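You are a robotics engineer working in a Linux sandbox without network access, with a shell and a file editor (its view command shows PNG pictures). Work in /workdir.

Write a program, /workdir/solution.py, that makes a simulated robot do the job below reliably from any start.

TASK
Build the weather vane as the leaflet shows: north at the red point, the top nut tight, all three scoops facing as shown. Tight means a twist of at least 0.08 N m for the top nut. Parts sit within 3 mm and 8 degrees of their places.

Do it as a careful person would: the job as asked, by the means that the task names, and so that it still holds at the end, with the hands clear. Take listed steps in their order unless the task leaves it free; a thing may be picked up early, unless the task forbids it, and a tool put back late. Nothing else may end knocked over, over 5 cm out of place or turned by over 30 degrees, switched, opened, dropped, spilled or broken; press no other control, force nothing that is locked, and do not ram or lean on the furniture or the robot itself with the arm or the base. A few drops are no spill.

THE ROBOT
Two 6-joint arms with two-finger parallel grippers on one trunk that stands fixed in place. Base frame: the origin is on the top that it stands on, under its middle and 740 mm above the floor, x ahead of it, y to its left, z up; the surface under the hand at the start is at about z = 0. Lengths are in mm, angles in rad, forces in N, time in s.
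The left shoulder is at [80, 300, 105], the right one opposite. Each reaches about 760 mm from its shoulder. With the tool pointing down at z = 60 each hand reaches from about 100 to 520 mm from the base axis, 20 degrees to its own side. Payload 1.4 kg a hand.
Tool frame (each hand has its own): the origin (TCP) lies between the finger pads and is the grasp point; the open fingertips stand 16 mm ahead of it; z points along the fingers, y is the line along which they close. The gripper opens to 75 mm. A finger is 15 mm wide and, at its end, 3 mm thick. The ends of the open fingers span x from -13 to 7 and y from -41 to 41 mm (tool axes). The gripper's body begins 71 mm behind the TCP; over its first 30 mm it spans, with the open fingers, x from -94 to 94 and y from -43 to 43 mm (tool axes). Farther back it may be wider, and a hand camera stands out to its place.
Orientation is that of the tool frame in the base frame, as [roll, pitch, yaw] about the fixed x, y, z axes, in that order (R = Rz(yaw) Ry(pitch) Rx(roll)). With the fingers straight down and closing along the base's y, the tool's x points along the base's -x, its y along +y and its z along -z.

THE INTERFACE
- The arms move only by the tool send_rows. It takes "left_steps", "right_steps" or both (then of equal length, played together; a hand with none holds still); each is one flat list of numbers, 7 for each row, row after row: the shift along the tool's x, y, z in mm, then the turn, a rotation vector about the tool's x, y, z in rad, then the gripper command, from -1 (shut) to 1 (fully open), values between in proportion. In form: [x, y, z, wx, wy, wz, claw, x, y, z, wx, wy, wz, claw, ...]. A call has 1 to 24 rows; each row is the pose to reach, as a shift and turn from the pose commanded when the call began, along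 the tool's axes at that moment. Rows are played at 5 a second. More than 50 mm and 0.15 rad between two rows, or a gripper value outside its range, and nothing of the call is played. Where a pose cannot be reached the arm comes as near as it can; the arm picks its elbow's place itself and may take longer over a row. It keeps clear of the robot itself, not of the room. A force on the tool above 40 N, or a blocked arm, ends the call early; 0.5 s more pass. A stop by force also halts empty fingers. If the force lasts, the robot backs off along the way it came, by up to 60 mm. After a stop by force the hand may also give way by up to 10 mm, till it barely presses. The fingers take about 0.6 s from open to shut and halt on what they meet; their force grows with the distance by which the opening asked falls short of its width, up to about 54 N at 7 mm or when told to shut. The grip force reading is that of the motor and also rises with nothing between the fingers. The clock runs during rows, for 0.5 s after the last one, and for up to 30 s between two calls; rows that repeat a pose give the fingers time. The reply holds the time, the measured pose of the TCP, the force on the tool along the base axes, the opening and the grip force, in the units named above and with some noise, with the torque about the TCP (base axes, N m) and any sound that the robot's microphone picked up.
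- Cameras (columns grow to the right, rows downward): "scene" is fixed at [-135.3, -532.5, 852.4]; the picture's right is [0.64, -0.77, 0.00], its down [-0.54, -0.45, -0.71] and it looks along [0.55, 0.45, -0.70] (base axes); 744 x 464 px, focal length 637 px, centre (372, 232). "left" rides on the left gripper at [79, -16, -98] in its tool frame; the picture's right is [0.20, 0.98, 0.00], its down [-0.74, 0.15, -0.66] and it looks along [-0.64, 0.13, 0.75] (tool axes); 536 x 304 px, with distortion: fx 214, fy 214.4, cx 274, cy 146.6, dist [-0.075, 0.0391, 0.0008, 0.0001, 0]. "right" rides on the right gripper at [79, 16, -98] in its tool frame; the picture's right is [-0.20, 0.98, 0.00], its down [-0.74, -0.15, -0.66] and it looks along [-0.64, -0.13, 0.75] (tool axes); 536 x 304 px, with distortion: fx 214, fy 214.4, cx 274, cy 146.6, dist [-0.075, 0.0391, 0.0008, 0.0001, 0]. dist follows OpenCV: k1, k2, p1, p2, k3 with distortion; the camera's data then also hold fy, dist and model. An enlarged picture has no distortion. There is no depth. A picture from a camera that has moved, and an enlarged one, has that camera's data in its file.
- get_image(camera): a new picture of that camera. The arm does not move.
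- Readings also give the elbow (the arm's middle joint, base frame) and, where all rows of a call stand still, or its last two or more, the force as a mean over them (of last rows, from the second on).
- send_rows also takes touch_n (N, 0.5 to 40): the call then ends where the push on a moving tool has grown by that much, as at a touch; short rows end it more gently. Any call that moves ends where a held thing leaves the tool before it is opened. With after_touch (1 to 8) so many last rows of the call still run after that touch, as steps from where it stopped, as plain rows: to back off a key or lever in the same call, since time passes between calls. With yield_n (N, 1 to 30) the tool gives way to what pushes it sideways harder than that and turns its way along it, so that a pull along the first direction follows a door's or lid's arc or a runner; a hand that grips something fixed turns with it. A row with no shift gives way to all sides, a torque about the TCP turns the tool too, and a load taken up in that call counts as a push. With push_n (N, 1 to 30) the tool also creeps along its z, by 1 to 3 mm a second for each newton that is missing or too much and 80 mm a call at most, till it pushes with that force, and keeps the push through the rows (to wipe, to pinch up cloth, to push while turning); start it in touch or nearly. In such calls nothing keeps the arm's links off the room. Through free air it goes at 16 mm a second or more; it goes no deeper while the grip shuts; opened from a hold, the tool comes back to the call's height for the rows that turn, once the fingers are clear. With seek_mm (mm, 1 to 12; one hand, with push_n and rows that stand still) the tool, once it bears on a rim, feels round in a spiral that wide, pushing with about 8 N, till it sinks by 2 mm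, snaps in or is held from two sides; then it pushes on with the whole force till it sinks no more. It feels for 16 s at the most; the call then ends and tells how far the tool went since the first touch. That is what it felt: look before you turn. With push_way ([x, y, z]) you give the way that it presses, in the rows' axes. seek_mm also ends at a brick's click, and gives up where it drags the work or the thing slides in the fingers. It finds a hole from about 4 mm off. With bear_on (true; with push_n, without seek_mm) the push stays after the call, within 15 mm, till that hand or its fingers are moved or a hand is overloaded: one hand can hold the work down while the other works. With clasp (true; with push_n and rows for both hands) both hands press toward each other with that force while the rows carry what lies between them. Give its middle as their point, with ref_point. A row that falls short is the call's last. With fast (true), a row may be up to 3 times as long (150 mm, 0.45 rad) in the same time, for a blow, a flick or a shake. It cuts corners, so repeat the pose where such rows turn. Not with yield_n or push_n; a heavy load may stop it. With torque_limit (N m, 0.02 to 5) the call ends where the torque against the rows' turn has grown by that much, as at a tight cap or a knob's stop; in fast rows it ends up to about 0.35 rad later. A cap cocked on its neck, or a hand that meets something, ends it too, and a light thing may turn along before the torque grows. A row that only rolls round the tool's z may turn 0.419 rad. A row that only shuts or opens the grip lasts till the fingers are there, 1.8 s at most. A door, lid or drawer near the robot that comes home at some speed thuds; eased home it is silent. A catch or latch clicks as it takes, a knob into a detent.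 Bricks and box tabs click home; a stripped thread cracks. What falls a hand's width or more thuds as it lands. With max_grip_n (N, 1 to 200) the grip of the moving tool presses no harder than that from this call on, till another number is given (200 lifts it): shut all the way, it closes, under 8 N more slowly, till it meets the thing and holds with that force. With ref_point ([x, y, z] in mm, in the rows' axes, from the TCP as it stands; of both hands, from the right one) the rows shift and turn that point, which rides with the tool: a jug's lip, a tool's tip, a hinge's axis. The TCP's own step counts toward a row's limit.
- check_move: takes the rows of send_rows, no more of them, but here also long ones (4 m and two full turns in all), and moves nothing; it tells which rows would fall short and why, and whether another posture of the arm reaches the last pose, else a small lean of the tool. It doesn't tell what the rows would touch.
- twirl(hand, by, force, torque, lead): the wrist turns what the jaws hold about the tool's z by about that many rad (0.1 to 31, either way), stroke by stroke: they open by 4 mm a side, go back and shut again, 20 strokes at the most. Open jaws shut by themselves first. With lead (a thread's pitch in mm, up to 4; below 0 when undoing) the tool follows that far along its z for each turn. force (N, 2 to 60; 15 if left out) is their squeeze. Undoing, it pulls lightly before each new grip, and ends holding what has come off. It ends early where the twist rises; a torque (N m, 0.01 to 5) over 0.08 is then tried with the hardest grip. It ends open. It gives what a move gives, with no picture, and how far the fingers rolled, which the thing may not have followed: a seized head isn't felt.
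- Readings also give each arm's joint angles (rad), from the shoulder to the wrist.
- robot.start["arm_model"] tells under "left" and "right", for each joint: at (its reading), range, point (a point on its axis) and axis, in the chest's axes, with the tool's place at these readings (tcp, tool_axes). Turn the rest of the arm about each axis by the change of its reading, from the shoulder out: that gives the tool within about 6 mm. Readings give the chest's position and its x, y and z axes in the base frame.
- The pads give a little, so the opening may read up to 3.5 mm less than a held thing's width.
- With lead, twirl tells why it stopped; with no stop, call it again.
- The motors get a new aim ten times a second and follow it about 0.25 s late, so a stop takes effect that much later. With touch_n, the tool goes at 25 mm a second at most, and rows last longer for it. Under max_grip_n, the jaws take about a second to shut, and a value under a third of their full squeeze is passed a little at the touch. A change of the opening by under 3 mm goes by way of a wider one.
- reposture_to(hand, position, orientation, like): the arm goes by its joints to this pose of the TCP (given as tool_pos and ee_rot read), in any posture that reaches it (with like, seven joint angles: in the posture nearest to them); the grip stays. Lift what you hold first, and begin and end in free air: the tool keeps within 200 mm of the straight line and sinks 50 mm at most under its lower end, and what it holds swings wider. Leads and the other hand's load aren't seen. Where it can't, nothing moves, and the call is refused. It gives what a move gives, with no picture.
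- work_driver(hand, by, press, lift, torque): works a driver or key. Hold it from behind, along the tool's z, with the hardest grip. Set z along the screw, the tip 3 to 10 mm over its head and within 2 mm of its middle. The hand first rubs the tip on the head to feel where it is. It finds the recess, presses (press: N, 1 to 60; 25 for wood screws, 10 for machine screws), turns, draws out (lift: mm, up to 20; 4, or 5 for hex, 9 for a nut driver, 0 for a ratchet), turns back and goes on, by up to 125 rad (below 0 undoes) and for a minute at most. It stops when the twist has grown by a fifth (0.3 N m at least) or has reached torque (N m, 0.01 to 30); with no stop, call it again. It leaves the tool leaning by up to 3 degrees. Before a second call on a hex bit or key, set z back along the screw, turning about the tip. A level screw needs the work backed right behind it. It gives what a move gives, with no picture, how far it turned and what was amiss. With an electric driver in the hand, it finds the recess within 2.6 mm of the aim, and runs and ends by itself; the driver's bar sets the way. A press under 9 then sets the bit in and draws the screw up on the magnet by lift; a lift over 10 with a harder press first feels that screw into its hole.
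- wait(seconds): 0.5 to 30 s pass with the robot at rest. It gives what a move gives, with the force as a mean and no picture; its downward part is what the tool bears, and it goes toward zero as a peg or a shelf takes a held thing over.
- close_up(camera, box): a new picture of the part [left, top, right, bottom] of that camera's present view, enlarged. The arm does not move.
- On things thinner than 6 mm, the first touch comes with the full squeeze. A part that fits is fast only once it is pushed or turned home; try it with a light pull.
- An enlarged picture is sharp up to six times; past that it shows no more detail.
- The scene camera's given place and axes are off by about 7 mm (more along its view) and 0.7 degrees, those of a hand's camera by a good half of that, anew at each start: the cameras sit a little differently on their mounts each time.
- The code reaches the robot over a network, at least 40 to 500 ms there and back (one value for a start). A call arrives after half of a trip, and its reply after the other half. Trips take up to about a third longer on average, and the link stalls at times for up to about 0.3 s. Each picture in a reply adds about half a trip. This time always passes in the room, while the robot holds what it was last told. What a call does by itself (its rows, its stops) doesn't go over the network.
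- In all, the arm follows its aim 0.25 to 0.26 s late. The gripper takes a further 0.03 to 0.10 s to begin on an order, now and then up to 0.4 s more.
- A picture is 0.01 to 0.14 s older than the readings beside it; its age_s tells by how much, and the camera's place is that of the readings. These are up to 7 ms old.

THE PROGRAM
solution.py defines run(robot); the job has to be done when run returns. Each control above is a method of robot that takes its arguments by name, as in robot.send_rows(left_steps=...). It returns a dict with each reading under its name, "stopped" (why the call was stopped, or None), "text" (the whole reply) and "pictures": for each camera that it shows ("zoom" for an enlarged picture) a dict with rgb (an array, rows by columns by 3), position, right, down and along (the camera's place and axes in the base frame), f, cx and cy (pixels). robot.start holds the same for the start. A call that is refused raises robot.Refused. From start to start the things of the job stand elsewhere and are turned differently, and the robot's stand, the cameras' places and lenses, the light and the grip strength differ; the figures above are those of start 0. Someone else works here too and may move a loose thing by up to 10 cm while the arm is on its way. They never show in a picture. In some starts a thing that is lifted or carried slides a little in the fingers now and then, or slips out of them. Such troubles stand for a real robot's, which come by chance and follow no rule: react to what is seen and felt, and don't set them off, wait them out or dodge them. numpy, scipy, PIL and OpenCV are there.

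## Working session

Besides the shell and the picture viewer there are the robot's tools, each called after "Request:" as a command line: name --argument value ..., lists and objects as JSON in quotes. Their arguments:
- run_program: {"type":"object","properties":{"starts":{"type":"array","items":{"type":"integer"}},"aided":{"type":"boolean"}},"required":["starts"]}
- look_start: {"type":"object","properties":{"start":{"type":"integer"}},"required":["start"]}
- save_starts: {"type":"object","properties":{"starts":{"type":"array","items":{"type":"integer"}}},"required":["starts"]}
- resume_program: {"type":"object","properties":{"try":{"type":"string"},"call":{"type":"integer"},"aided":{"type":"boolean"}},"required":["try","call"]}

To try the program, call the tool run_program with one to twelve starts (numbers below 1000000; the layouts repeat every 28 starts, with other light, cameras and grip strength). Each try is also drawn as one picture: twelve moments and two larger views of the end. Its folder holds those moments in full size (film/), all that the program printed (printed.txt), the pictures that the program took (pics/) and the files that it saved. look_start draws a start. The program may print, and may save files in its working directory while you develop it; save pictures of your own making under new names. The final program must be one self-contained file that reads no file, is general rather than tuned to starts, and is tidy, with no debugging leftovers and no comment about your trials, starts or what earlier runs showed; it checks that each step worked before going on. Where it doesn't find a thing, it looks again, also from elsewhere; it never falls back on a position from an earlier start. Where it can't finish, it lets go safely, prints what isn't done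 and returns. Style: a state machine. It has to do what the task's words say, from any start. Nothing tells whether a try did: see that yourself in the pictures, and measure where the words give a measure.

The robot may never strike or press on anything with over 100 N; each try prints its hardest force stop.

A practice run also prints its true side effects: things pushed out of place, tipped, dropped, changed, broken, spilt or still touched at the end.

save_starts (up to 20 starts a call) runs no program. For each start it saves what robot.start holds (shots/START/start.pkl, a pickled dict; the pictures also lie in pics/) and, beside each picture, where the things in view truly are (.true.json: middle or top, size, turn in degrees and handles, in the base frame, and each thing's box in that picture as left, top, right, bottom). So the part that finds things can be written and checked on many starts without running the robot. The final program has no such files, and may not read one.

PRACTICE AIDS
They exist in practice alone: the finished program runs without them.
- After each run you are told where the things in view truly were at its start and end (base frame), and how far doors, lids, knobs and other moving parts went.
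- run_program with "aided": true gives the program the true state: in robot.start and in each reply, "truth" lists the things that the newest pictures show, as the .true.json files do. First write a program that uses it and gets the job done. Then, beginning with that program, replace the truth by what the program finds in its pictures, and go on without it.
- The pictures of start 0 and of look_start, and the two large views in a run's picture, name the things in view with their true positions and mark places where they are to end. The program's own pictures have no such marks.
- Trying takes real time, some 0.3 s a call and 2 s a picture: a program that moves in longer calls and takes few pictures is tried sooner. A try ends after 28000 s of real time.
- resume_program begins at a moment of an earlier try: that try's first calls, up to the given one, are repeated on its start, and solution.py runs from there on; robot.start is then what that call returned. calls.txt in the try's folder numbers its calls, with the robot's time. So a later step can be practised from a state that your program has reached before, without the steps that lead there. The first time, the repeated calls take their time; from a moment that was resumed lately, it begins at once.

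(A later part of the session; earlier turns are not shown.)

```bash
cd /workdir; ls; wc -l src/*.py; cat xb.sh; cat tmp/ed.py; cat src/j_grip.py
```

```text
__pycache__
pics
runs
shots
solution.py
src
start0
tmp
xb.sh
   103 src/a_geom.py
   158 src/b_shape.py
    83 src/c_parts.py
   256 src/d_fit.py
   130 src/e_kin.py
   214 src/f_arm.py
   321 src/g_room.py
   129 src/h_cal.py
   273 src/i_find.py
   169 src/j_grip.py
   244 src/k_work.py
   276 src/l_hand.py
   248 src/m_states.py
  2604 total
#!/bin/bash
# usage: xb.sh LIMIT files...   (development build with watchdog)
L=$1; shift
(cat "$@"; echo; echo "LIMIT = $L"; cat tmp/watchdog.py) > solution.py; python3 -m py_compile solution.py
def sub(path, old, new, count=1):
    s = open('/workdir/src/' + path).read()
    assert s.count(old) >= 1, (path, old[:60])
    assert count != 1 or s.count(old) == 1, ('ambiguous', path, old[:60])
    open('/workdir/src/' + path, 'w').write(s.replace(old, new))
def between(path, start, end, new):
    s = open('/workdir/src/' + path).read()
    i = s.index(start); k = s.index(end, i) if end else len(s)
    open('/workdir/src/' + path, 'w').write(s[:i] + new + s[k:])


# ---------------------------------------------------------------- choosing a grip

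BACK_OFF = 48.0


@functools.cache
def grip_table(kind):
    """Tool poses in a part's frame that grip it, with the part's width between the pads and a cost."""
    rows = []

    def add(turn, point, width, cost, depths):
        for depth, extra in depths:
            rows.append((pose(point, turn) @ pose((np.interp(depth, (6, 14), (3, 0)), 0, -depth)), width, cost + extra))

    def lean_turn(heading, lean):
        return leaning((0, 0, 0), heading * DEG, lean * DEG)[:3, :3]

    if kind in SIGNS:
        for heading, lean in itertools.product((90, 270), range(-90, 91, 10)):
            add(lean_turn(heading, lean), (0, 0, 33), 5, abs(lean - 10) / 90, ((6, 0), (11, 0.3)))
        for heading, lean in itertools.product((0, 180), range(-100, 101, 10)):
            add(lean_turn(heading, lean), (0, 0, 31), 34, 1.2 + abs(lean) / 200, ((7, 0), (11, 0.2), (13, 0.5)))
    elif kind == 'scoop':
        for twist, lean, flip in itertools.product(range(-75, 76, 15), range(-180, 180, 15), (0, 180)):
            turn = rot(X * twist * DEG) @ lean_turn(180, lean) @ rot(Z * flip * DEG)
            cost = abs(twist) / 70 + 0.3 * bool(flip) + abs(lean - 55) / 200
            add(turn, (-1.5, 0, 0), 40, cost, ((6, 0), (10, 0.4), (12.5, 1.2)))
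        for heading, lean, height in itertools.product(range(0, 360, 90), range(-180, 180, 15), (-27, -31)):
            add(lean_turn(heading, lean), (STEM_BACK, 0, height), 6.4, 1.5, ((10, 0), (13.5, 0.3)))
    else:
        width, heights, ideal = {'sleeve': (18, ((55, 0), (44, 0.4)), 45),
                                 'arrow': (19, ((33, 0), (27, 0.3)), 35),
                                 'wheel': (24, ((13, 0), (15.5, 0.3), (18, 0.7)), 30),
                                 'nut': (26, ((11, 0), (15, 0.1)), 35)}[kind]
        for heading, lean, (height, cost) in itertools.product(range(0, 360, 15), range(-60, 121, 10), heights):
            add(lean_turn(heading, lean), (0, 0, height), width, cost + abs(lean - ideal) / 80, ((6, 0), (10.5, 0.3)))
    poses, widths, costs = (np.array(column) for column in zip(*rows))
    good = np.ones(len(poses), bool)
    for width in np.unique(widths):
        for spare, back in ((3, 0), (14, 0), (14, 12), (14, 25)):
            balls, some = hand_balls(0, width + spare), good & (widths == width)
            centres = (balls[:, :3] - back * Z) @ poses[some, :3, :3].transpose(0, 2, 1) + poses[some, None, :3, 3]
            good[some] = (SHAPES[kind].gap(centres, balls[:, 3] + 1) - balls[:, 3]).min(1) > 0.8
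    return poses[good], widths[good], costs[good]


def raised_by(T, heights):
    """Poses (..., 4, 4) moved up by each of the heights, which make a new last axis."""
    return T[..., None, :, :] + np.array([pose(Z * height) - np.eye(4) for height in heights])


def backed_by(T, distances):
    return T[..., None, :, :] @ np.array([pose(-Z * distance) for distance in distances])


def strain(q, grace=0.0):
    """The cost of a row of postures (..., n, 6): none where all joints are well inside their ranges."""
    spare = comfort(q).min(-1)
    return np.where(spare > -grace, 1.5 * np.maximum(1 - spare / 0.22, 0) ** 2 + 0.1 * np.abs(q[..., 0, 4]), np.inf)


def squeeze(gap, least):
    """The cost of passing an obstacle at this distance."""
    return float(1.5 * max(1 - (gap - least) / 8, 0) ** 2) if gap > least else np.inf


class Goal:
    """Poses that will do for a part, their costs, and how far above them its way down begins.

    turns tell for each pose how far the wheel has to be turned first.
    """

    def __init__(self, poses, rise, costs=0.0, turns=0.0):
        self.poses, self.rise = np.array(poses), rise
        self.costs, self.turns = np.zeros(len(self.poses)) + costs, np.zeros(len(self.poses)) + turns


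class Plan:
    """Which arm takes a part by which grip, how much wider it opens, and to which pose of a goal it goes."""

    def __init__(self, arm, start, grip, width, spare, goal, choice, cost):
        self.arm, self.start, self.grip, self.width, self.spare, self.cost = arm, start, grip, width, spare, cost
        self.seat, self.rise, self.turn = goal.poses[choice], goal.rise, goal.turns[choice]


class Planner:
    """Finds grips by which a part can be taken from where it is and be set where it is to go."""

    def __init__(self, room, thing):
        self.room, self.thing = room, thing
        self.grips, self.widths, self.costs = grip_table(thing.kind)
        self.obstacles = room.obstacles(but=[thing])

    @staticmethod
    def taking(arm, tools):
        return arm.joints(np.concatenate([backed_by(tools, (0, 12, 28, BACK_OFF)), raised_by(tools, (20,))], -3))

    def roomy(self, arm, start, some):
        """Those of some grips that leave room for the hand, by a quick and rough test."""
        keep = np.ones(len(some), bool)
        for width in np.unique(self.widths[some]):
            balls, alike = hand_balls(arm.side, width + 8), self.widths[some] == width
            balls, tools = np.vstack([balls[:-45:3], balls[-45:]]), start @ self.grips[some[alike]]
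            centres = balls[:, :3] @ tools[:, :3, :3].transpose(0, 2, 1) + tools[:, None, :3, 3]
            keep[alike] = self.room.gaps(centres, balls[:, 3], self.obstacles, 2) > 1
        return some[keep]

    def room_to_take(self, arm, q, width):
        """The cost of the room round the open fingers, and how much wider than the part they open."""
        best = np.inf, 0
        for spare, extra in ((24, 0), (14, 0.3), (8, 0.9)):
            gap = self.room.clearance(arm, q, hand_balls(arm.side, width + spare), self.obstacles, 10)
            best = min(best, (extra + squeeze(gap.min(), 1.0), spare))
            if best[0] <= extra + 0.3:
                break
        return best

    def room_to_set(self, arm, grip, width, goal, choice, grace=0.0):
        """The cost of the room round the hand on its way down to a pose of the goal and back."""
        tool, heights = goal.poses[choice] @ grip, np.linspace(0, goal.rise, int(goal.rise / 30) + 2)
        q = arm.joints(np.concatenate([backed_by(tool, (0, 15, 35)), raised_by(tool, heights[1:])]))
        if comfort(q).min() <= -grace:
            return np.inf
        move, rotor = self.room.about_mast(goal.turns[choice]), self.room.rotor()
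        obstacles = [thing.moved(move) if thing in rotor else thing for thing in self.obstacles]
        return squeeze(self.room.clearance(arm, q, hand_balls(arm.side, width + 9), obstacles, 10).min(), 1.0 - 30 * grace)

    @staticmethod
    def reach(arm, grips, goal, grace=0.0):
        """The cost of the arm's postures at a goal, for each grip and each of its poses."""
        ends = arm.joints(raised_by(goal.poses[None] @ grips[:, None], (0, goal.rise)))
        return goal.costs + strain(ends, grace) + 0.15 * np.nan_to_num(np.abs(ends[..., 0, 5]))

    def plan(self, start, goal, effort=500):
        """The cheapest plan from a start pose to a goal, or None."""
        pairs, postures = [], {}
        for arm in self.room.arms:
            postures[arm.side] = self.taking(arm, start @ self.grips)
            costs = self.costs + strain(postures[arm.side])
            some = self.roomy(arm, start, np.nonzero(np.isfinite(costs))[0])
            total = costs[some, None] + self.reach(arm, self.grips[some], goal)
            pairs += [(total[i, k], arm.side, some[i], k) for i, k in zip(*np.nonzero(np.isfinite(total)))]
        best, taken, checks = None, {}, 0
        for cost, side, i, k in sorted(pairs):
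            if checks > effort or (best and best.cost <= cost + 0.1):
                break
            arm = self.room.arms[side < 0]
            if (side, i) not in taken:
                taken[side, i], checks = self.room_to_take(arm, postures[side][i], self.widths[i]), checks + 1
            cost += taken[side, i][0]
            if cost < (best.cost - 0.1 if best else np.inf):
                cost, checks = cost + self.room_to_set(arm, self.grips[i], self.widths[i], goal, k), checks + 1
                if cost < (best.cost if best else np.inf):
                    best = Plan(arm, start, self.grips[i], self.widths[i], taken[side, i][1], goal, k, cost)
        return best

    def plan_held(self, arm, goal, grace=0.04):
        """The cheapest plan for the part as it now lies in the hand, or None."""
        grip, width, best = inv(arm.grip), arm.reading('grip_width') + 1.5, None
        costs = self.reach(arm, grip[None], goal, grace)[0]
        for k in np.argsort(costs)[:60]:
            if costs[k] >= (best.cost - 0.1 if best else np.inf):
                break
            cost = costs[k] + self.room_to_set(arm, grip, width, goal, k, grace)
            if cost < (best.cost if best else np.inf):
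                best = Plan(arm, self.thing.pose, grip, width, 9, goal, k, cost)
        return best
```

```bash
cd /workdir; cat src/k_work.py
```

```text
# ---------------------------------------------------------------- where the parts go

SIGN_TURNS = {'north': 0, 'west': 1, 'south': 2, 'east': 3}
STACK = {'sleeve': DISC_TOP, 'arrow': DISC_TOP + 65, 'wheel': DISC_TOP + 110, 'nut': SHOULDER + 1}
SLEEVE_FLIP = pose(65 * Z, rot(X * np.pi))
SCOOP_SEATS = [spin(k * 2 * np.pi / 3) @ upright((WHEEL_RING, -STEM_BACK, WHEEL_SOCKET_FLOOR - STEM_END), np.pi / 2)
               for k in range(3)]


def goal_of(room, kind, turning=None):
    """Where a part is to go; a scoop may count on a turn of the wheel at the cost turning."""
    base = room.base.pose
    if kind in SIGNS:
        seat = base @ spin(SIGN_TURNS[kind] * np.pi / 2) @ pose((SOCKET_RING, 0, DISC_TOP))
        return Goal([seat, seat @ spin(np.pi)], 24)
    if kind in STACK:
        return Goal([base @ upright(STACK[kind] * Z, yaw * DEG) for yaw in range(0, 360, 10)], MAST_TOP - STACK[kind] + 12)
    seats = [room.part('wheel').pose @ seat for seat in SCOOP_SEATS]
    seats = [seat for seat in seats if all(norm(seat[:3, 3] - thing.pose[:3, 3]) > 30 for thing in room.rotor())]
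    turns = np.zeros(1) if turning is None else np.arange(-180, 180, 10) * DEG
    poses = [room.about_mast(turn) @ seat for seat in seats for turn in turns]
    turns = np.tile(turns, len(seats))
    return Goal(poses, WHEEL_SOCKET_TOP - WHEEL_SOCKET_FLOOR + 14, (turns != 0) * (turning or 0) + 0.15 * np.abs(turns), turns)


def resting_places(room, thing, count=7):
    """Poses in which a part lies still, on the spots with the most room round them."""
    shape, radius = thing.shape, norm(thing.shape.half)
    spots = np.array([(x, y, 0.0) for x in range(180, 500, 20) for y in range(-400, 401, 20)])
    spots[:, 2] = room.floor(spots)
    level = np.ptp(room.floor(spots[:, None] + ring(radius + 12, 0, 12)), axis=1) == 0
    obstacles = room.obstacles(but=[thing, room.board])
    gaps = np.min([t.shape.gap(apply(inv(t.pose), spots + 10 * Z), 200) for t in obstacles], 0) - radius
    costs = np.where(level & (gaps > 15), np.maximum(1 - gaps / 70, 0) + np.linalg.norm(spots - [300, 0, 0], axis=1) / 900, np.inf)
    poses, prices = [], []
    for _ in range(count):
        i = costs.argmin()
        if np.isfinite(costs[i]):
            for rest in STEADY[thing.kind]:
                poses += [laid(shape, turn, spots[i]) for turn in turns_of(rest)]
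                prices += [costs[i] + rest[4]] * len(turns_of(rest))
            costs[np.linalg.norm(spots - spots[i], axis=1) < 90] = np.inf
    if not poses:
        raise Setback(f'no free spot to lay the {thing.kind} on')
    return Goal(poses, 25, prices)


def any_way_down(arm, places):
    """The same spots, for a part that is laid down with the hand turned much as it is."""
    shape = arm.held.shape
    corners = [apply(T, np.vstack(shape.corners)) for T in places.poses]
    spots = thinned(np.array([np.r_[apply(T, shape.middle)[:2], c[:, 2].min()] for T, c in zip(places.poses, corners)]), 20)
    turns = [leaning((0, 0, 0), heading * DEG, lean * DEG)[:3, :3] @ arm.grip[:3, :3]
             for heading in range(-90, 91, 30) for lean in (0, 25, 50)]
    return Goal([laid(shape, turn, spot) for spot in spots for turn in turns], places.rise)


def plan_relay(planner, start, goal):
    """A plan that lays a part down so that a second grip can take it to its goal."""
    room = planner.room
    places = resting_places(room, planner.thing)
    onward = np.full(len(places.poses), np.inf)
    for arm in room.arms:
        ends = planner.costs + planner.reach(arm, planner.grips, goal).min(1)
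        grips, ends = planner.grips[np.isfinite(ends)], ends[np.isfinite(ends)]
        for i, T in enumerate(places.poses if len(grips) else []):
            tools = T @ grips
            high = (tools[:, 2, :3] @ BODY_BALLS[:, :3].T - BODY_BALLS[:, 3]).min(1) + tools[:, 2, 3] > room.floor(T[:3, 3]) + 3
            onward[i] = min(onward[i], np.min((ends + strain(planner.taking(arm, tools)))[high], initial=np.inf))
    places.costs += onward
    for _ in range(5):
        plan = planner.plan(start, places)
        if plan is None or planner.plan(plan.seat, goal, 200):
            return plan
        places.costs[[norm(difference(T, plan.seat) / [1, 1, 1, 0.02, 0.02, 0.02]) < 40 for T in places.poses]] = np.inf
    return None


# ---------------------------------------------------------------- close looks

def anchor(room, view, target):
    """Corrects the pose of a view by the edges of a thing whose place is known."""
    found = fit(target.shape, target.pose, [room.screen(view, [target])], stiffness(1.0, 0.15 * DEG), (3, 2, 1.2, 0.8))
    show('anchor', view, [(target.shape, found.pose)], found, target.pose)
    if found.score > 0.3:
        view.pose = target.pose @ inv(found.pose) @ view.pose


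def look_at(room, arm, thing):
    """Where a loose part is, by a look from the hand that is about to take it; None if it is gone."""
    view = room.screen(arm.look(thing.corners, 16), [thing])
    starts = [thing.pose] + [start.pose for start in slide(thing.shape, [thing.pose], view, 10, 1, 0.7)]
    found = best_fit(thing.shape, starts, [view], thing.info, tries=12)
    show('look ' + thing.kind, view, [(thing.shape, found.pose)], found, thing.pose)
    there = found.score > 0.28 and colour_share(view, thing.kind, found.pose) > 0.5
    return found.pose if there and (thing.kind != 'scoop' or stem_seen(view, found.pose) > -0.2) else None


def fit_held(room, arm, views):
    """Finds how the held part lies between the pads. Returns whether the views show it."""
    if arm.empty:
        raise Setback(f'the {arm.held.kind} has slipped out')
    thing, tool = arm.held, arm.tool
    thing.pose, axes = tool @ arm.grip, np.kron(np.eye(2), tool[:3, :3])
    views = [room.screen(view, [thing]) for view in views]
    rock, good = (4 * DEG, 0.5) if thing.kind == 'scoop' else (0.7 * DEG, 0.62)
    spins = thing.kind in ('arrow', 'wheel')

    def prior(shift, turn):
        spread = np.linalg.inv(axes @ stiffness([shift, 1.0, shift], [rock, turn, rock]) @ axes.T)
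        spread[3:, 3:] += spins * (3 * DEG) ** 2 * np.outer(thing.pose[:3, 2], thing.pose[:3, 2])
        return np.linalg.inv(spread)

    def seek(T):
        starts = [shifted(T, depth * unit(thing.centre - views[-1].eye)) for depth in (0, -3.5, 3.5, -7, 7)]
        found = best_fit(thing.shape, starts, views, prior(2, 3 * DEG), None, 16, good + 0.08, (3, 2, 1.2, 0.8))
        if found.score > good:
            return found
        wide, slips = prior(7, 15 * DEG), itertools.product((-7, 0, 7), (-7, 0, 7), range(-30, 31, 10))
        starts = [tool @ pose((x, 0, z + 6), rot(Y * pitch * DEG)) @ pose(-6 * Z) @ inv(tool) @ T for x, z, pitch in slips]
        rough = sorted((fit(thing.shape, start, views, wide, (4, 2), 70, T) for start in starts), key=lambda f: -f.score)
        slid = best_fit(thing.shape, [f.pose for f in rough[:4]], views, wide, T, 10, good + 0.08, (3, 2, 1.2, 0.8))
        return slid if slid.score > found.score + 0.05 else found

    def stem_lacks(T):
        return thing.kind == 'scoop' and sum(stem_seen(view, T) for view in views) < -0.15

    found = seek(thing.pose)
    if stem_lacks(found.pose) or spins and found.score < 0.5:
        spun = seek(best_spin(thing.kind, found.pose, views))
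        found = found if spins and found.score > spun.score else spun
    for view in views:
        show('held ' + thing.kind, view, [(thing.shape, found.pose)], found, thing.pose)
    if found.score < 0.22 or colour_share(views[-1], thing.kind, found.pose) < 0.4 or stem_lacks(found.pose):
        return False
    arm.grip, thing.pose = inv(tool) @ found.pose, found.pose
    return True


def read_wheel(room, views, span=60):
    """Finds how far the wheel has turned, within span degrees or whole thirds of a turn. Returns whether it is seen."""
    wheel, rotor = room.part('wheel'), room.rotor()
    views = [room.screen(view, rotor) for view in views]
    starts = [wheel.pose @ spin(yaw * DEG) for yaw in range(-span, span + 1, 3)]
    prior = stiffness(1.5 if len(views) == 1 else 0.6, np.array([0.8, 0.8, 4]) * DEG)
    fits = [fit(wheel.shape, start.pose, views, prior, (3, 2, 1.2), anchor=pose(wheel.pose[:3, 3], start.pose[:3, :3]))
            for start in slide(wheel.shape, starts, views[0], 4, 3, 0.8)]
    found = max(fits, key=lambda f: f.score, default=Fit(wheel.pose))
    for view in views:
        show('wheel', view, [(wheel.shape, found.pose)], found, wheel.pose)
    if found.score < 0.33:
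        return False

    def match(turn):
        places = [room.about_mast(turn) @ thing.pose for thing in rotor if thing is not wheel]
        return sum(colour_share(views[0], 'scoop', T) for T in places) - 0.1 * abs(turn)

    turn = difference(found.pose, wheel.pose)[5]
    turn_rotor(room, max((turn + third * 2 * np.pi / 3 for third in ((-1, 0, 1) if span == 60 else (0,))), key=match))
    return True


def turn_rotor(room, turn):
    for thing in room.rotor():
        thing.pose = room.about_mast(turn) @ thing.pose


def find_wheel(room):
    """Looks at the wheel on the mast from above, to see how it is turned."""
    wheel = room.part('wheel')
    points = apply(wheel.pose, np.vstack([ring(74, 18, 12), ring(40, 8, 6)]))
    for attempt in range(4):
        eyes, _, elevation, distance = room.around(points.mean(0), (190, 330), (25 * DEG, 75 * DEG))
        costs = distance / 400 - elevation + attempt * room.random.uniform(0, 0.5, len(eyes))
        arm = room.arms[(attempt + 1) % 2]
        if room.visit(arm, points, eyes, costs, subject=room.rotor()) and read_wheel(room, [arm.look(points)]):
            return
    raise Setback('the wheel is not seen on the mast')


def measure(room, arm, lookers, target, points):
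    """Finds where the held part is against the target, by pictures that show both."""
    views = [looker.look(points) for looker in lookers]
    if target.kind == 'wheel':
        read_wheel(room, views, 6)
    for view in views:
        anchor(room, view, target)
    if not fit_held(room, arm, views):
        raise Setback(f'the {arm.held.kind} is not seen in the hand')


def side_view(room, arm, postures, points):
    """Sends the second arm to where it sees the points across the first one's line of sight. Returns who can look."""
    helper, middle = room.other(arm), points.mean(0)
    own = azimuth((arm.tool_at(postures[0]) @ arm.camera())[:3, 3] - middle)
    busy = arm.body(postures, hand_balls(arm.side, arm.reading('grip_width') + 4))
    for distances in ((150, 330), (250, 480)):
        eyes, bearing, elevation, distance = room.around(middle, distances, (5 * DEG, 50 * DEG))
        costs = 1.5 * np.cos(bearing - own) ** 2 + distance / 400 + np.abs(elevation - 20 * DEG)
        if room.visit(helper, points, eyes, costs, busy, 18):
            return [helper, arm]
    return [arm]


def sight_fitted(room, arm, thing):
    """A fit of a part that has been let go at its place, by a picture from where an arm is; None if it is not seen."""
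    target = room.part('wheel') if thing.kind == 'scoop' else room.base
    points = np.vstack([thing.corners, apply(thing.pose, box(50, 50, (-20, 0)))])
    if thing.kind in ('scoop', 'wheel'):
        points = np.vstack([points, room.part('wheel').corners])
    if arm.blind(apply(inv(arm.tool @ arm.camera()), thing.corners)).mean() > 0.6:
        return None
    view = arm.look(points)
    if thing.kind in ('scoop', 'wheel') and not read_wheel(room, [view]):
        return None
    anchor(room, view, target)
    room.screen(view, [thing])
    turns = range(-180, 180, 4) if thing.kind == 'arrow' else (0,)
    starts = [start.pose for start in slide(thing.shape, [thing.pose @ spin(turn * DEG) for turn in turns], view, 3, 1)]
    if not starts:
        return None
    seat = pose(thing.pose[:3, 3], starts[0][:3, :3])
    prior = stiffness((1, 1, 4), np.array([2, 2, 3]) * DEG)
    found = best_fit(thing.shape, [shifted(seat, h * Z) for h in (0, 4, 8, 12)], [view], prior, tries=8, good=0.6)
    show('check ' + thing.kind, view, [(thing.shape, found.pose)], found, seat)
    if found.score < 0.36 or found.share < 0.25 or colour_share(view, thing.kind, found.pose) < 0.5:
        return None
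    if thing.kind == 'arrow':
        thing.pose = seat
    return found


def visit_fitted(room, thing, attempt):
    """Takes an arm to a fresh view of a part on the vane. Returns the arm, or None."""
    arms = sorted(room.arms, key=lambda a: norm(thing.centre[:2] - [60, 300 * a.side]))
    for arm in arms[::-1] if attempt % 2 else arms:
        eyes, _, elevation, distance = room.around(thing.centre, (170, 340), (12 * DEG, 55 * DEG))
        facing = np.abs(unit(eyes - thing.centre) @ thing.pose[:3, 0]) * (thing.kind in SIGNS)
        costs = distance / 300 + np.abs(elevation - 30 * DEG) - 0.6 * facing + room.random.uniform(0, 0.4, len(eyes))
        if room.visit(arm, thinned(thing.corners, 10), eyes, costs, subject=[thing]):
            return arm
    return None
```

```bash
cd /workdir; cat src/l_hand.py
```

```text
# ---------------------------------------------------------------- handling the parts

GRIP_FORCES = {**dict.fromkeys((*SIGNS, 'scoop'), 30), **dict.fromkeys(STACK, 22)}


def approach(room, arm, tool, opening):
    """Brings the open hand to where it starts straight for a pose."""
    q = arm.joints(backed_by(tool, (0, BACK_OFF)))
    room.make_way(arm, q, arm.load(opening))
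    room.travel(arm, q[1], opening)


def grasp(arm, thing, plan):
    """Moves the open fingers round a part and shuts them on it."""
    tool = thing.pose @ plan.grip
    arm.glide(backed_by(tool, [25])[0], 20)
    arm.glide(tool, 8, 1)
    arm.settle(tool, 1.2)
    arm.set_jaws(0, 2, max_grip_n=GRIP_FORCES[thing.kind])
    report(arm, 'shut')
    width = arm.reading('grip_width')
    if arm.empty or not plan.width - 5 < width < plan.width + 2.5:
        raise Setback(f'the fingers have missed the {thing.kind}')
    offset = difference(inv(tool) @ arm.tool, np.eye(4)) * [1, 0, 1, 0, 1, 0]
    arm.held, arm.grip = thing, inv(plan.grip @ nudged(np.eye(4), offset))


def lift(room, arm):
    """Raises the held part out of whatever it stands in or on."""
    part = arm.tool @ arm.grip
    local = apply(inv(room.base.pose), part[:3, 3])
    on_mast = arm.held.kind in STACK and norm(local[:2]) < 8
    height = max(MAST_TOP + 10 - local[2], 0) if on_mast else 20
    way = part[:3, 2] if part[2, 2] > 0.96 and not on_mast else Z
    arm.glide(shifted(arm.tool, height * way), 5, 1)


def let_go(arm, spare=9):
    arm.set_jaws(min(arm.reading('grip_width') + 1.5 + spare, 75), 1)
    arm.held = None


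def withdraw(room, arm):
    """Draws the empty hand away from what it is close to."""
    start, load, obstacles = arm.aimed, arm.load(), room.obstacles(arm)
    ways = [(way, length) for length in (35, 20) for way in (-start[:3, 2], unit(Z - start[:3, 2]), Z)]

    def merit(choice):
        q = arm.joints(np.array([shifted(start, choice[0] * choice[1] * share) for share in (0.3, 0.6, 1)]))
        return min(room.clearance(arm, q, load, obstacles, 10).min(), 1) + choice[1] / 30 if slack(q).min() > 0.01 else -np.inf

    way, length = max(ways, key=lambda choice: round(merit(choice), 1))
    if merit((way, length)) > -np.inf:
        arm.glide(shifted(start, way * length), 10, 1)


class Guide:
    """Leads the foot of a held part about its seat, while the springs of the arm's joints press it gently."""

    def __init__(self, arm, seat, foot=np.eye(4)):
        self.arm, self.seat, self.hold = arm, seat @ foot, arm.grip @ foot
        self.state = np.r_[difference(inv(self.seat) @ arm.aimed @ self.hold, np.eye(4)), np.zeros(3)]

    @property
    def height(self):
        return (inv(self.seat) @ self.arm.tool @ self.hold)[2, 3]

    @staticmethod
    def stage(rows, height, down=0.0, shift=(0, 0), push=(0, 0), turn=(0, 0, 0)):
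        """Where the foot is to be after some rows, and the forces with which it is to press; in the seat's frame."""
        return rows, np.r_[shift, height, turn, push, -down]

    def go(self, *stages, rest=2):
        """Plays stages. Returns how far the foot then stands above where it was sent."""
        rows = []
        for count, end in stages:
            for state in np.linspace(self.state, end, count + 1)[1:]:
                foot = self.seat @ pose(state[:3], rot(state[3:6]))
                rows.append(self.arm.pressing(foot @ inv(self.hold), foot[:3, 3], self.seat[:3, :3] @ state[6:]))
            self.state = end
        stopped = self.arm.play(rows, rest)
        report(self.arm, 'guide %s h=%.1f' % (self.state[[2, 8]], self.height), self.seat @ inv(self.hold) @ self.arm.grip)
        if stopped:
            raise Setback(f'the {self.arm.name} arm was held up ({stopped})')
        return self.height - self.state[2]

    def sink(self, height, down, *stages, give=2.2):
        """Plays stages that end at a height; if the foot hangs, it is rubbed round. Returns whether it gets there."""
        if self.go(*stages) < give:
            return True
        rounds = [self.stage(1, height + 1, down, push=force * np.array([np.cos(angle), np.sin(angle)]))
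                  for angle, force in zip(np.arange(20) * 0.65, np.linspace(0.8, 2.4, 20))]
        return self.go(*rounds, self.stage(2, height, down)) < give

    def relax(self):
        self.go(self.stage(3, max(self.height, 0), turn=self.state[3:6]), rest=1)


def thread_on(arm, seat, top):
    """Lowers a part over the tip of the mast, which stands top above its seat. Returns whether it gets home."""
    guide, stage = Guide(arm, seat), Guide.stage
    if not (guide.sink(top - 4, 0.8, stage(5, top - 2), stage(3, top - 4, 0.8))
            and guide.sink(top - 15, 1.0, stage(5, top - 12, 0.5), stage(4, top - 15, 1.0))):
        return False
    for height in np.linspace(top - 15, 2, int(top / 45) + 2)[1:]:
        if not guide.sink(height, 0.5, stage(12, height, 0.5), give=4):
            return False
    guide.go(stage(4, 0, 2))
    guide.relax()
    return True


# How a tab or stem is set into its socket: its foot, how deep it goes, by how much it is tilted and set
# aside along x and y, how far its lowest corner then dips, and how hard it is swept across.
Plug = collections.namedtuple('Plug', 'foot depth tilts offsets dip sweep')
SIGN_PLUG = Plug(np.eye(4), SOCKET_TOP - DISC_TOP, np.array([7, 5]) * DEG, np.array([1.6, 2.2]), 0.0, 1.2)
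SCOOP_PLUG = Plug(pose((STEM_BACK, 0, STEM_END)), WHEEL_SOCKET_TOP - WHEEL_SOCKET_FLOOR, np.array([18, 9]) * DEG,
                  np.array([2.4, 2.2]), 1.0, 1.6)


def tilt_of(plug, way):
    return np.cross(Z, np.r_[plug.tilts * way, 0])


def tilt_ways(room, arm, seat, plug):
    """The ways to which the held part can be tilted over its socket, the easiest first."""
    ways = [np.array(way) for way in itertools.product((1, -1), repeat=2)]
    tools = np.array([seat @ plug.foot @ pose((plug.depth - 1) * Z, rot(tilt_of(plug, way))) @ inv(arm.grip @ plug.foot)
                      for way in ways])
    q = arm.joints(tools)
    good = slack(q) > 0.04
    gaps = room.clearance(arm, q[good], hand_balls(arm.side, arm.reading('grip_width')), room.obstacles(arm), 12)
    merits = np.minimum(slack(q[good]), 0.3) * 30 + gaps
    return [np.array(ways)[good][i] for i in np.argsort(-merits) if gaps[i] > 0.5] or [np.zeros(2)]


def plug_in(arm, seat, plug, way):
    """Dips one corner of the tilted foot into the socket, sweeps it to the far wall, rights it and lets it sink."""
    guide, stage = Guide(arm, seat, plug.foot), Guide.stage
    top, tilt, aside, push = plug.depth - plug.dip, tilt_of(plug, way), -way * plug.offsets, way * plug.sweep
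    lag = guide.go(stage(5, plug.depth + 4, 0, aside, turn=tilt), stage(5, top + 0.3, 2.5, aside, turn=tilt),
                   stage(8, top - 0.5, 2.5, push=push, turn=tilt), stage(5, top - 2.5, 3, push=0.7 * push, turn=tilt / 2),
                   stage(5, top - 5, 3, push=0.25 * push))
    if lag > 2.2 or not guide.sink(0, 3, stage(6, 0, 3)):
        return False
    guide.go(stage(3, 0, 5))
    guide.relax()
    return True


def lay_down(arm, seat):
    guide = Guide(arm, seat)
    guide.go(Guide.stage(6, 4), Guide.stage(4, 0, 1))
    guide.relax()


# ---------------------------------------------------------------- the nut

STROKE_STEP, ROW_TURN, NUT_TRAVEL, TIGHT_RISE = 5 * DEG, 0.13, 6.0, 0.12


def turning_room(room, arm, seat, grip, count):
    """The postures of a hand that turns the nut clockwise step by step, and which of them it can take."""
    q = arm.joints(np.array([seat @ spin(-STROKE_STEP * step) @ grip for step in range(count)]))
    free = comfort(q) > 0.03
    free[free] = room.clearance(arm, q[free], hand_balls(arm.side, 40), room.obstacles(but=[room.part('nut')]), 10) > 2
    return q, free


def start_nut(room, arm, seat):
    """Sets the nut on the tip of the mast and gives it a first turn. Returns whether it took."""
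    guide, stage, top = Guide(arm, seat), Guide.stage, MAST_TOP - STACK['nut']
    if not guide.sink(top - 3.5, 2.5, stage(5, top - 2, 1), stage(4, top - 3.5, 2.5), give=1.6):
        return False
    _, free = turning_room(room, arm, shifted(seat, NUT_TRAVEL * Z), inv(arm.grip), 20)
    span = max(np.argmin(np.r_[free, False]) - 1, 0) * STROKE_STEP
    guide.go(stage(int(span / ROW_TURN) + 1, guide.height - 0.3, 2.5, turn=-span * Z))
    guide.relax()
    return True


def plan_strokes(room, seat):
    """The arm and grip with the longest stroke: arm, grip, the nut's pose at its start, its span, its postures."""
    choices = []
    for arm, lean in itertools.product(room.arms, (25, 35, 45, 55)):
        grip = leaning(11 * Z, 0, lean * DEG) @ pose((3, 0, -6))
        q, free = turning_room(room, arm, seat, grip, 110)
        for first in np.nonzero(free)[0]:
            steps = min(np.argmin(np.r_[free[first:], False]) - 1, 26)
            start = seat @ spin(-STROKE_STEP * first)
            if steps > 5 and comfort(arm.joints(backed_by(start @ grip, (BACK_OFF,))))[0] > 0:
                postures = q[first:first + steps + 1]
                merit = steps + 10 * comfort(postures).min() - abs(lean - 38) / 10
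                choices.append((merit, arm, grip, start, steps * STROKE_STEP, postures))
    if not choices:
        raise Setback('no hand can turn the nut')
    return max(choices, key=lambda choice: choice[0])[1:]


def tighten_nut(room):
    """Turns the nut down stroke by stroke, until it holds against the fingers twice running."""
    nut, stage = room.part('nut'), Guide.stage
    seat = room.base.pose @ pose(STACK['nut'] * Z)
    height = float(np.clip(nut.pose[2, 3] - seat[2, 3], 0, NUT_TRAVEL))
    arm, grip, start, span, postures = plan_strokes(room, shifted(seat, 3 * Z))
    room.make_way(arm, postures, arm.load(40))
    start, rows, firm = shifted(start, -3 * Z), int(span / ROW_TURN) + 1, 0
    tool = shifted(start, height * Z) @ grip
    approach(room, arm, tool, 40)
    arm.glide(backed_by(tool, [25])[0], 20)
    arm.glide(tool, 8, 1)
    arm.grip = inv(grip)
    guide = Guide(arm, start)
    guide.go(stage(rows, height, turn=-span * Z))
    idle = arm.reading('wrist_torque')[2]
    for _ in range(int((NUT_TRAVEL + 2.5) * 2 * np.pi / span)):
        guide.go(stage(rows, height), rest=0)
        arm.set_jaws(0, 1, max_grip_n=GRIP_FORCES['nut'])
        if abs(arm.reading('grip_width') - 25) > 3:
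            raise Setback('the fingers have missed the nut')
        height = max(height - span / (2 * np.pi), 0)
        guide.go(stage(rows, height, 1, turn=-span * Z))
        firm = firm + 1 if arm.reading('wrist_torque')[2] - idle > TIGHT_RISE else 0
        note('stroke', round(height, 1), 'torque', arm.reading('wrist_torque')[2], 'idle', idle)
        guide.go(stage(1, height, turn=-(span - 2 * DEG) * Z), rest=0)
        arm.set_jaws(40)
        nut.pose = shifted(seat, height * Z)
        if firm == 2:
            break
    withdraw(room, arm)
    if firm < 2:
        raise Setback('the nut does not come tight')
    nut.pose = seat


# ---------------------------------------------------------------- turning the wheel

def plan_push(room, turn):
    """Postures in which shut fingertips come down beside a socket, push the wheel round and rise again; or None."""
    wheel, rotor, way = room.part('wheel'), room.rotor(), np.sign(turn)
    turns = np.r_[np.zeros(4), np.linspace(0, turn, int(abs(turn) / 0.12) + 2), np.full(3, turn)]
    behind = np.r_[np.full(4, 14.0), np.zeros(len(turns) - 7), np.full(3, 9.0)] + 11.5
    heights = np.r_[50, 32, 15, np.zeros(len(turns) - 5), 20, 45] + 6.5
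    moves, best = np.array([room.about_mast(-turn) for turn in turns]), (1.5, None, None)
    for arm, socket, lean, veer in itertools.product(room.arms, range(3), (20, 35, 50), (-30, 0, 30)):
        angles = socket * 2 * np.pi / 3 + turns - way * behind / 62
        tips = apply(wheel.pose, np.c_[62 * np.cos(angles), 62 * np.sin(angles), heights])
        heading = azimuth(tips.mean(0) - [60, 300 * arm.side, 0]) + veer * DEG
        q = arm.joints(np.array([leaning(tip, heading, lean * DEG) @ pose((-3, 0, -14)) for tip in tips]))
        if comfort(q).min() > 0.03:
            load = hand_balls(arm.side, 0)
            gap = room.clearance(arm, q, load, room.obstacles(but=rotor), 12).min() + 4
            centres, radii = arm.balls(q, load[load[:, 2] < -2])
            centres = centres @ moves[:, :3, :3].transpose(0, 2, 1) + moves[:, None, :3, 3]
            gap = min(gap, room.gaps(centres, radii, rotor[:1], 12).min() + 5, room.gaps(centres, radii, rotor[1:], 12).min() - 2)
            best = max(best, (gap + 5 * min(comfort(q).min(), 0.3), arm, q), key=lambda choice: choice[0])
    return best[1:] if best[1] else None


def turn_wheel(room, turn):
    """Pushes the wheel round by this angle, or by as much of it as a hand can."""
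    other_way = turn - np.sign(turn) * 2 * np.pi
    for angle in (turn, turn / 2, other_way, other_way / 2, turn / 3, other_way / 4):
        push = plan_push(room, angle)
        if push:
            arm, q = push
            room.make_way(arm, q, arm.load(0))
            room.travel(arm, q[0], 0)
            arm.follow(q[1:4], 10)
            arm.follow(q[4:-3], 5, 2)
            turn_rotor(room, angle)
            arm.follow(q[-3:], 10)
            return
    raise Setback('no hand can turn the wheel')
```

```bash
cd /workdir; cat src/m_states.py
```

```text
# ---------------------------------------------------------------- the job

class Builder:
    """The job as a state machine: each state is a method that returns the next one."""

    MOST_STATES, MOST_SETBACKS, MOST_SETBACKS_A_PART = 500, 30, 9

    def __init__(self, robot):
        link = Link(robot)
        self.robot, self.room = robot, Room([Arm(link, 'left'), Arm(link, 'right')])
        self.calibrated = self.tight = False
        self.thing = self.plan = None
        self.relaying, self.fit_tries, self.wheel_turns = False, 0, 0
        self.unreviewed, self.setbacks = None, collections.Counter()

    def run(self, state):
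        for _ in range(self.MOST_STATES):
            try:
                checkpoint(self, state)
                state = state()
            except (Setback, self.robot.Refused) as trouble:
                print(f'Setback: {trouble}.')
                self.setbacks[self.thing] += 1
                if self.setbacks[self.thing] > self.MOST_SETBACKS_A_PART or self.setbacks.total() > self.MOST_SETBACKS:
                    break
                state = self.recover
            if state is None:
                break
        self.finish()

    def calibrate(self):
        """Finds the base, and learns by it how the arms differ from their readings."""
        if self.room.base is None:
            find_base(self.room)
        for arm in self.room.arms:
            learn_arm(self.room, arm)
            self.room.park(arm)
        self.calibrated = True
        return self.survey

    def survey(self):
        survey(self.room, self.room.things, False)
        return self.choose

    def choose(self):
        """Takes up the next step of the leaflet; after the last, every part is looked at once more."""
        room = self.room
        if room.part('nut').fitted and not self.tight:
            self.thing = room.part('nut')
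            return self.tighten
        todo = [thing for thing in room.things if not thing.fitted]
        if todo:
            alike = [thing for thing in todo if thing.kind == todo[0].kind]
            self.thing, self.wheel_turns = min(alike, key=lambda t: (self.setbacks[t], t.pose is None)), 0
            self.unreviewed = None
            if self.thing.kind == 'scoop':
                find_wheel(room)
            return self.locate
        if self.unreviewed is None:
            self.unreviewed = room.things[::-1]
        if not self.unreviewed:
            return None
        self.thing = self.unreviewed[0]
        return self.check

    def locate(self):
        """Looks at the part from close by, and searches for it if it is not where it was."""
        room, thing = self.room, self.thing
        for fallen in (None, thing.last is not None, True):
            if fallen is not None:
                survey(room, [thing], fallen, thing.last)
            if thing.pose is not None and inspect(room, thing):
                return self.prepare
        raise Setback(f'the {thing.kind} is not found')

    def prepare(self):
        """Chooses a hand and a grip; if none takes the part to its place, one that lays it down handier."""
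        room, thing = self.room, self.thing
        room.bound_leaflet()
        planner, goal = Planner(room, thing), goal_of(room, thing.kind, 0.6 + 1.5 * self.wheel_turns)
        either_end = thing.kind == 'sleeve' and thing.pose[2, 2] < 0.9
        starts = [thing.pose, thing.pose @ SLEEVE_FLIP] if either_end else [thing.pose]
        for self.relaying, find in ((False, planner.plan), (True, functools.partial(plan_relay, planner))):
            plans = [plan for plan in (find(start, goal) for start in starts) if plan]
            if plans:
                break
        else:
            raise Setback(f'no grip is found for the {thing.kind}')
        self.plan = min(plans, key=lambda plan: plan.cost)
        thing.pose = self.plan.start
        note('plan', thing.kind, self.plan.arm.name, 'cost %.1f lean %.0f' % (self.plan.cost, angle_between(self.plan.grip[:3, 2], -Z) / DEG), 'turn', round(self.plan.turn / DEG, 1), 'relay', self.relaying)
        return self.turn if self.plan.turn else self.take

    def turn(self):
        """Brings a free socket of the wheel round to where the hand can serve it."""
        self.wheel_turns += 1
        if self.wheel_turns > 4:
            raise Setback('the wheel does not come round')
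        turn_wheel(self.room, self.plan.turn)
        find_wheel(self.room)
        return self.prepare

    def take(self):
        room, thing, plan = self.room, self.thing, self.plan
        approach(room, plan.arm, thing.pose @ plan.grip, plan.width + plan.spare)
        seen = look_at(room, plan.arm, thing)
        if seen is None or norm(apply(seen, thing.shape.middle) - thing.centre) > 6:
            raise Setback(f'the {thing.kind} is not where it was')
        thing.pose = seen
        grasp(plan.arm, thing, plan)
        lift(room, plan.arm)
        self.fit_tries = 0
        return self.carry

    def carry(self):
        """Sees how the part lies in the hand and takes it to above its place, if it can go there so."""
        room, thing, arm = self.room, self.thing, self.plan.arm
        seen = fit_held(room, arm, [arm.look(apply(arm.tool @ arm.grip, np.vstack(thing.shape.corners)), 20)])
        if self.relaying or self.fit_tries > 3 or not seen:
            return self.put_down
        plan = Planner(room, thing).plan_held(arm, goal_of(room, thing.kind))
        if plan is None:
            return self.put_down
        self.plan = plan
        self.go_above()
        return self.fit

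    def go_above(self):
        arm, plan = self.plan.arm, self.plan
        q = arm.joints(raised_by(plan.seat @ inv(arm.grip), (plan.rise, plan.rise / 2, 0)))
        self.room.make_way(arm, q, arm.load())
        self.room.travel(arm, q[0])
        return q

    def put_down(self):
        """Lays the held part on a free spot, to take it anew."""
        room, thing, arm = self.room, self.thing, self.plan.arm
        planner, places = Planner(room, thing), resting_places(room, thing)
        if self.relaying:
            places = Goal([self.plan.seat, *places.poses], places.rise, np.r_[-5, places.costs])
        plan = planner.plan_held(arm, places) or planner.plan_held(arm, any_way_down(arm, places))
        if plan is None:
            raise Setback(f'the {thing.kind} cannot be laid down')
        self.plan, self.relaying = plan, True
        self.go_above()
        lay_down(arm, plan.seat)
        let_go(arm)
        thing.pose = plan.seat
        thing.last = thing.centre
        withdraw(room, arm)
        return self.locate

    def fit(self):
        """Lines the part up with its place by the cameras of both hands, and sets it there by feel."""
        room, thing, arm = self.room, self.thing, self.plan.arm
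        self.fit_tries += 1
        target = room.part('wheel') if thing.kind == 'scoop' else room.base
        plug = SCOOP_PLUG if thing.kind == 'scoop' else SIGN_PLUG if thing.kind in SIGNS else None
        top, foot = (plug.depth, plug.foot) if plug else (MAST_TOP - STACK[thing.kind], np.eye(4))
        place, seat = inv(target.pose) @ self.plan.seat, self.plan.seat
        mouth = shifted(seat @ foot, top * Z)
        postures = arm.joints(raised_by(seat @ inv(arm.grip), (self.plan.rise, top / 2, 0)))
        lookers = side_view(room, arm, postures, apply(mouth, box(16, 16, (-12, 25))))
        points = apply(mouth, box(24, 24, (-50, 40)) if thing.kind in STACK else box(44, 44, (-16, 50)))
        for height in (top + 4, None):
            measure(room, arm, lookers, target, points)
            seat = target.pose @ place
            if height:
                arm.glide(shifted(seat, height * Z) @ inv(arm.grip), 4, 2)
        if plug:
            ways = tilt_ways(room, arm, seat, plug)
            home = plug_in(arm, seat, plug, ways[(self.fit_tries - 1) % len(ways)])
        elif thing.kind == 'nut':
            home, seat = start_nut(room, arm, seat), shifted(seat, NUT_TRAVEL * Z)
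        else:
            home = thread_on(arm, seat, top)
        if not home:
            raise Setback(f'the {thing.kind} does not go in')
        let_go(arm)
        thing.pose, thing.fitted = seat, True
        withdraw(room, arm)
        return self.check

    def check(self):
        """Looks whether the part sits at its place; one that does not is taken up again."""
        room, thing, astray = self.room, self.thing, []
        for attempt in range(5):
            arm = room.arms[attempt] if attempt < 2 else visit_fitted(room, thing, attempt)
            found = sight_fitted(room, arm, thing) if arm else None
            if found:
                step = difference(found.pose, thing.pose)
                if norm(step[:3]) < 2.6 and norm(step[3:5]) < 6 * DEG and (thing.kind in STACK or abs(step[5]) < 7 * DEG):
                    self.unreviewed = self.unreviewed and self.unreviewed[1:]
                    return self.choose
                astray.append(found)
        if thing.kind == 'nut':
            self.tight = False
        thing.last = thing.centre
        if len(astray) < 2:
            thing.pose, thing.fitted = None, False
            raise Setback(f'the {thing.kind} is not seen at its place')
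        thing.note(max(astray, key=lambda f: f.score))
        thing.fitted = thing.kind == 'nut'
        raise Setback(f'the {thing.kind} does not sit right')

    def tighten(self):
        tighten_nut(self.room)
        self.tight = True
        return self.check

    def recover(self):
        """Frees the hands after a setback, and goes on from what is still held."""
        room, holder = self.room, None
        for arm in room.arms:
            if arm.held and arm.empty:
                arm.held.last, arm.held.pose = arm.tool[:3, 3], None
                arm.held = None
            if arm.held:
                holder = arm
            elif room.base is not None:
                if arm.opening == 0 and not arm.empty:
                    let_go(arm)
                if room.clearance(arm, arm.q[None], arm.load(), room.obstacles())[0] < 8:
                    withdraw(room, arm)
        if holder:
            lift(room, holder)
            return self.carry
        return self.choose if self.calibrated else self.calibrate

    def finish(self):
        """Leaves the hands empty and clear, and tells what is not done."""
        room = self.room
        for arm in room.arms:
            try:
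                if arm.held and not arm.empty:
                    self.put_down()
                room.park(arm)
            except (Setback, self.robot.Refused) as trouble:
                print(f'Setback: {trouble}.')
        undone = [thing.kind for thing in room.things if not thing.fitted] + ['tightening the nut'] * (not self.tight)
        print(f'Not done: {", ".join(undone)}.' if undone else 'The weather vane is built.')


def run(robot):
    builder = Builder(robot)
    builder.run(builder.calibrate)
```

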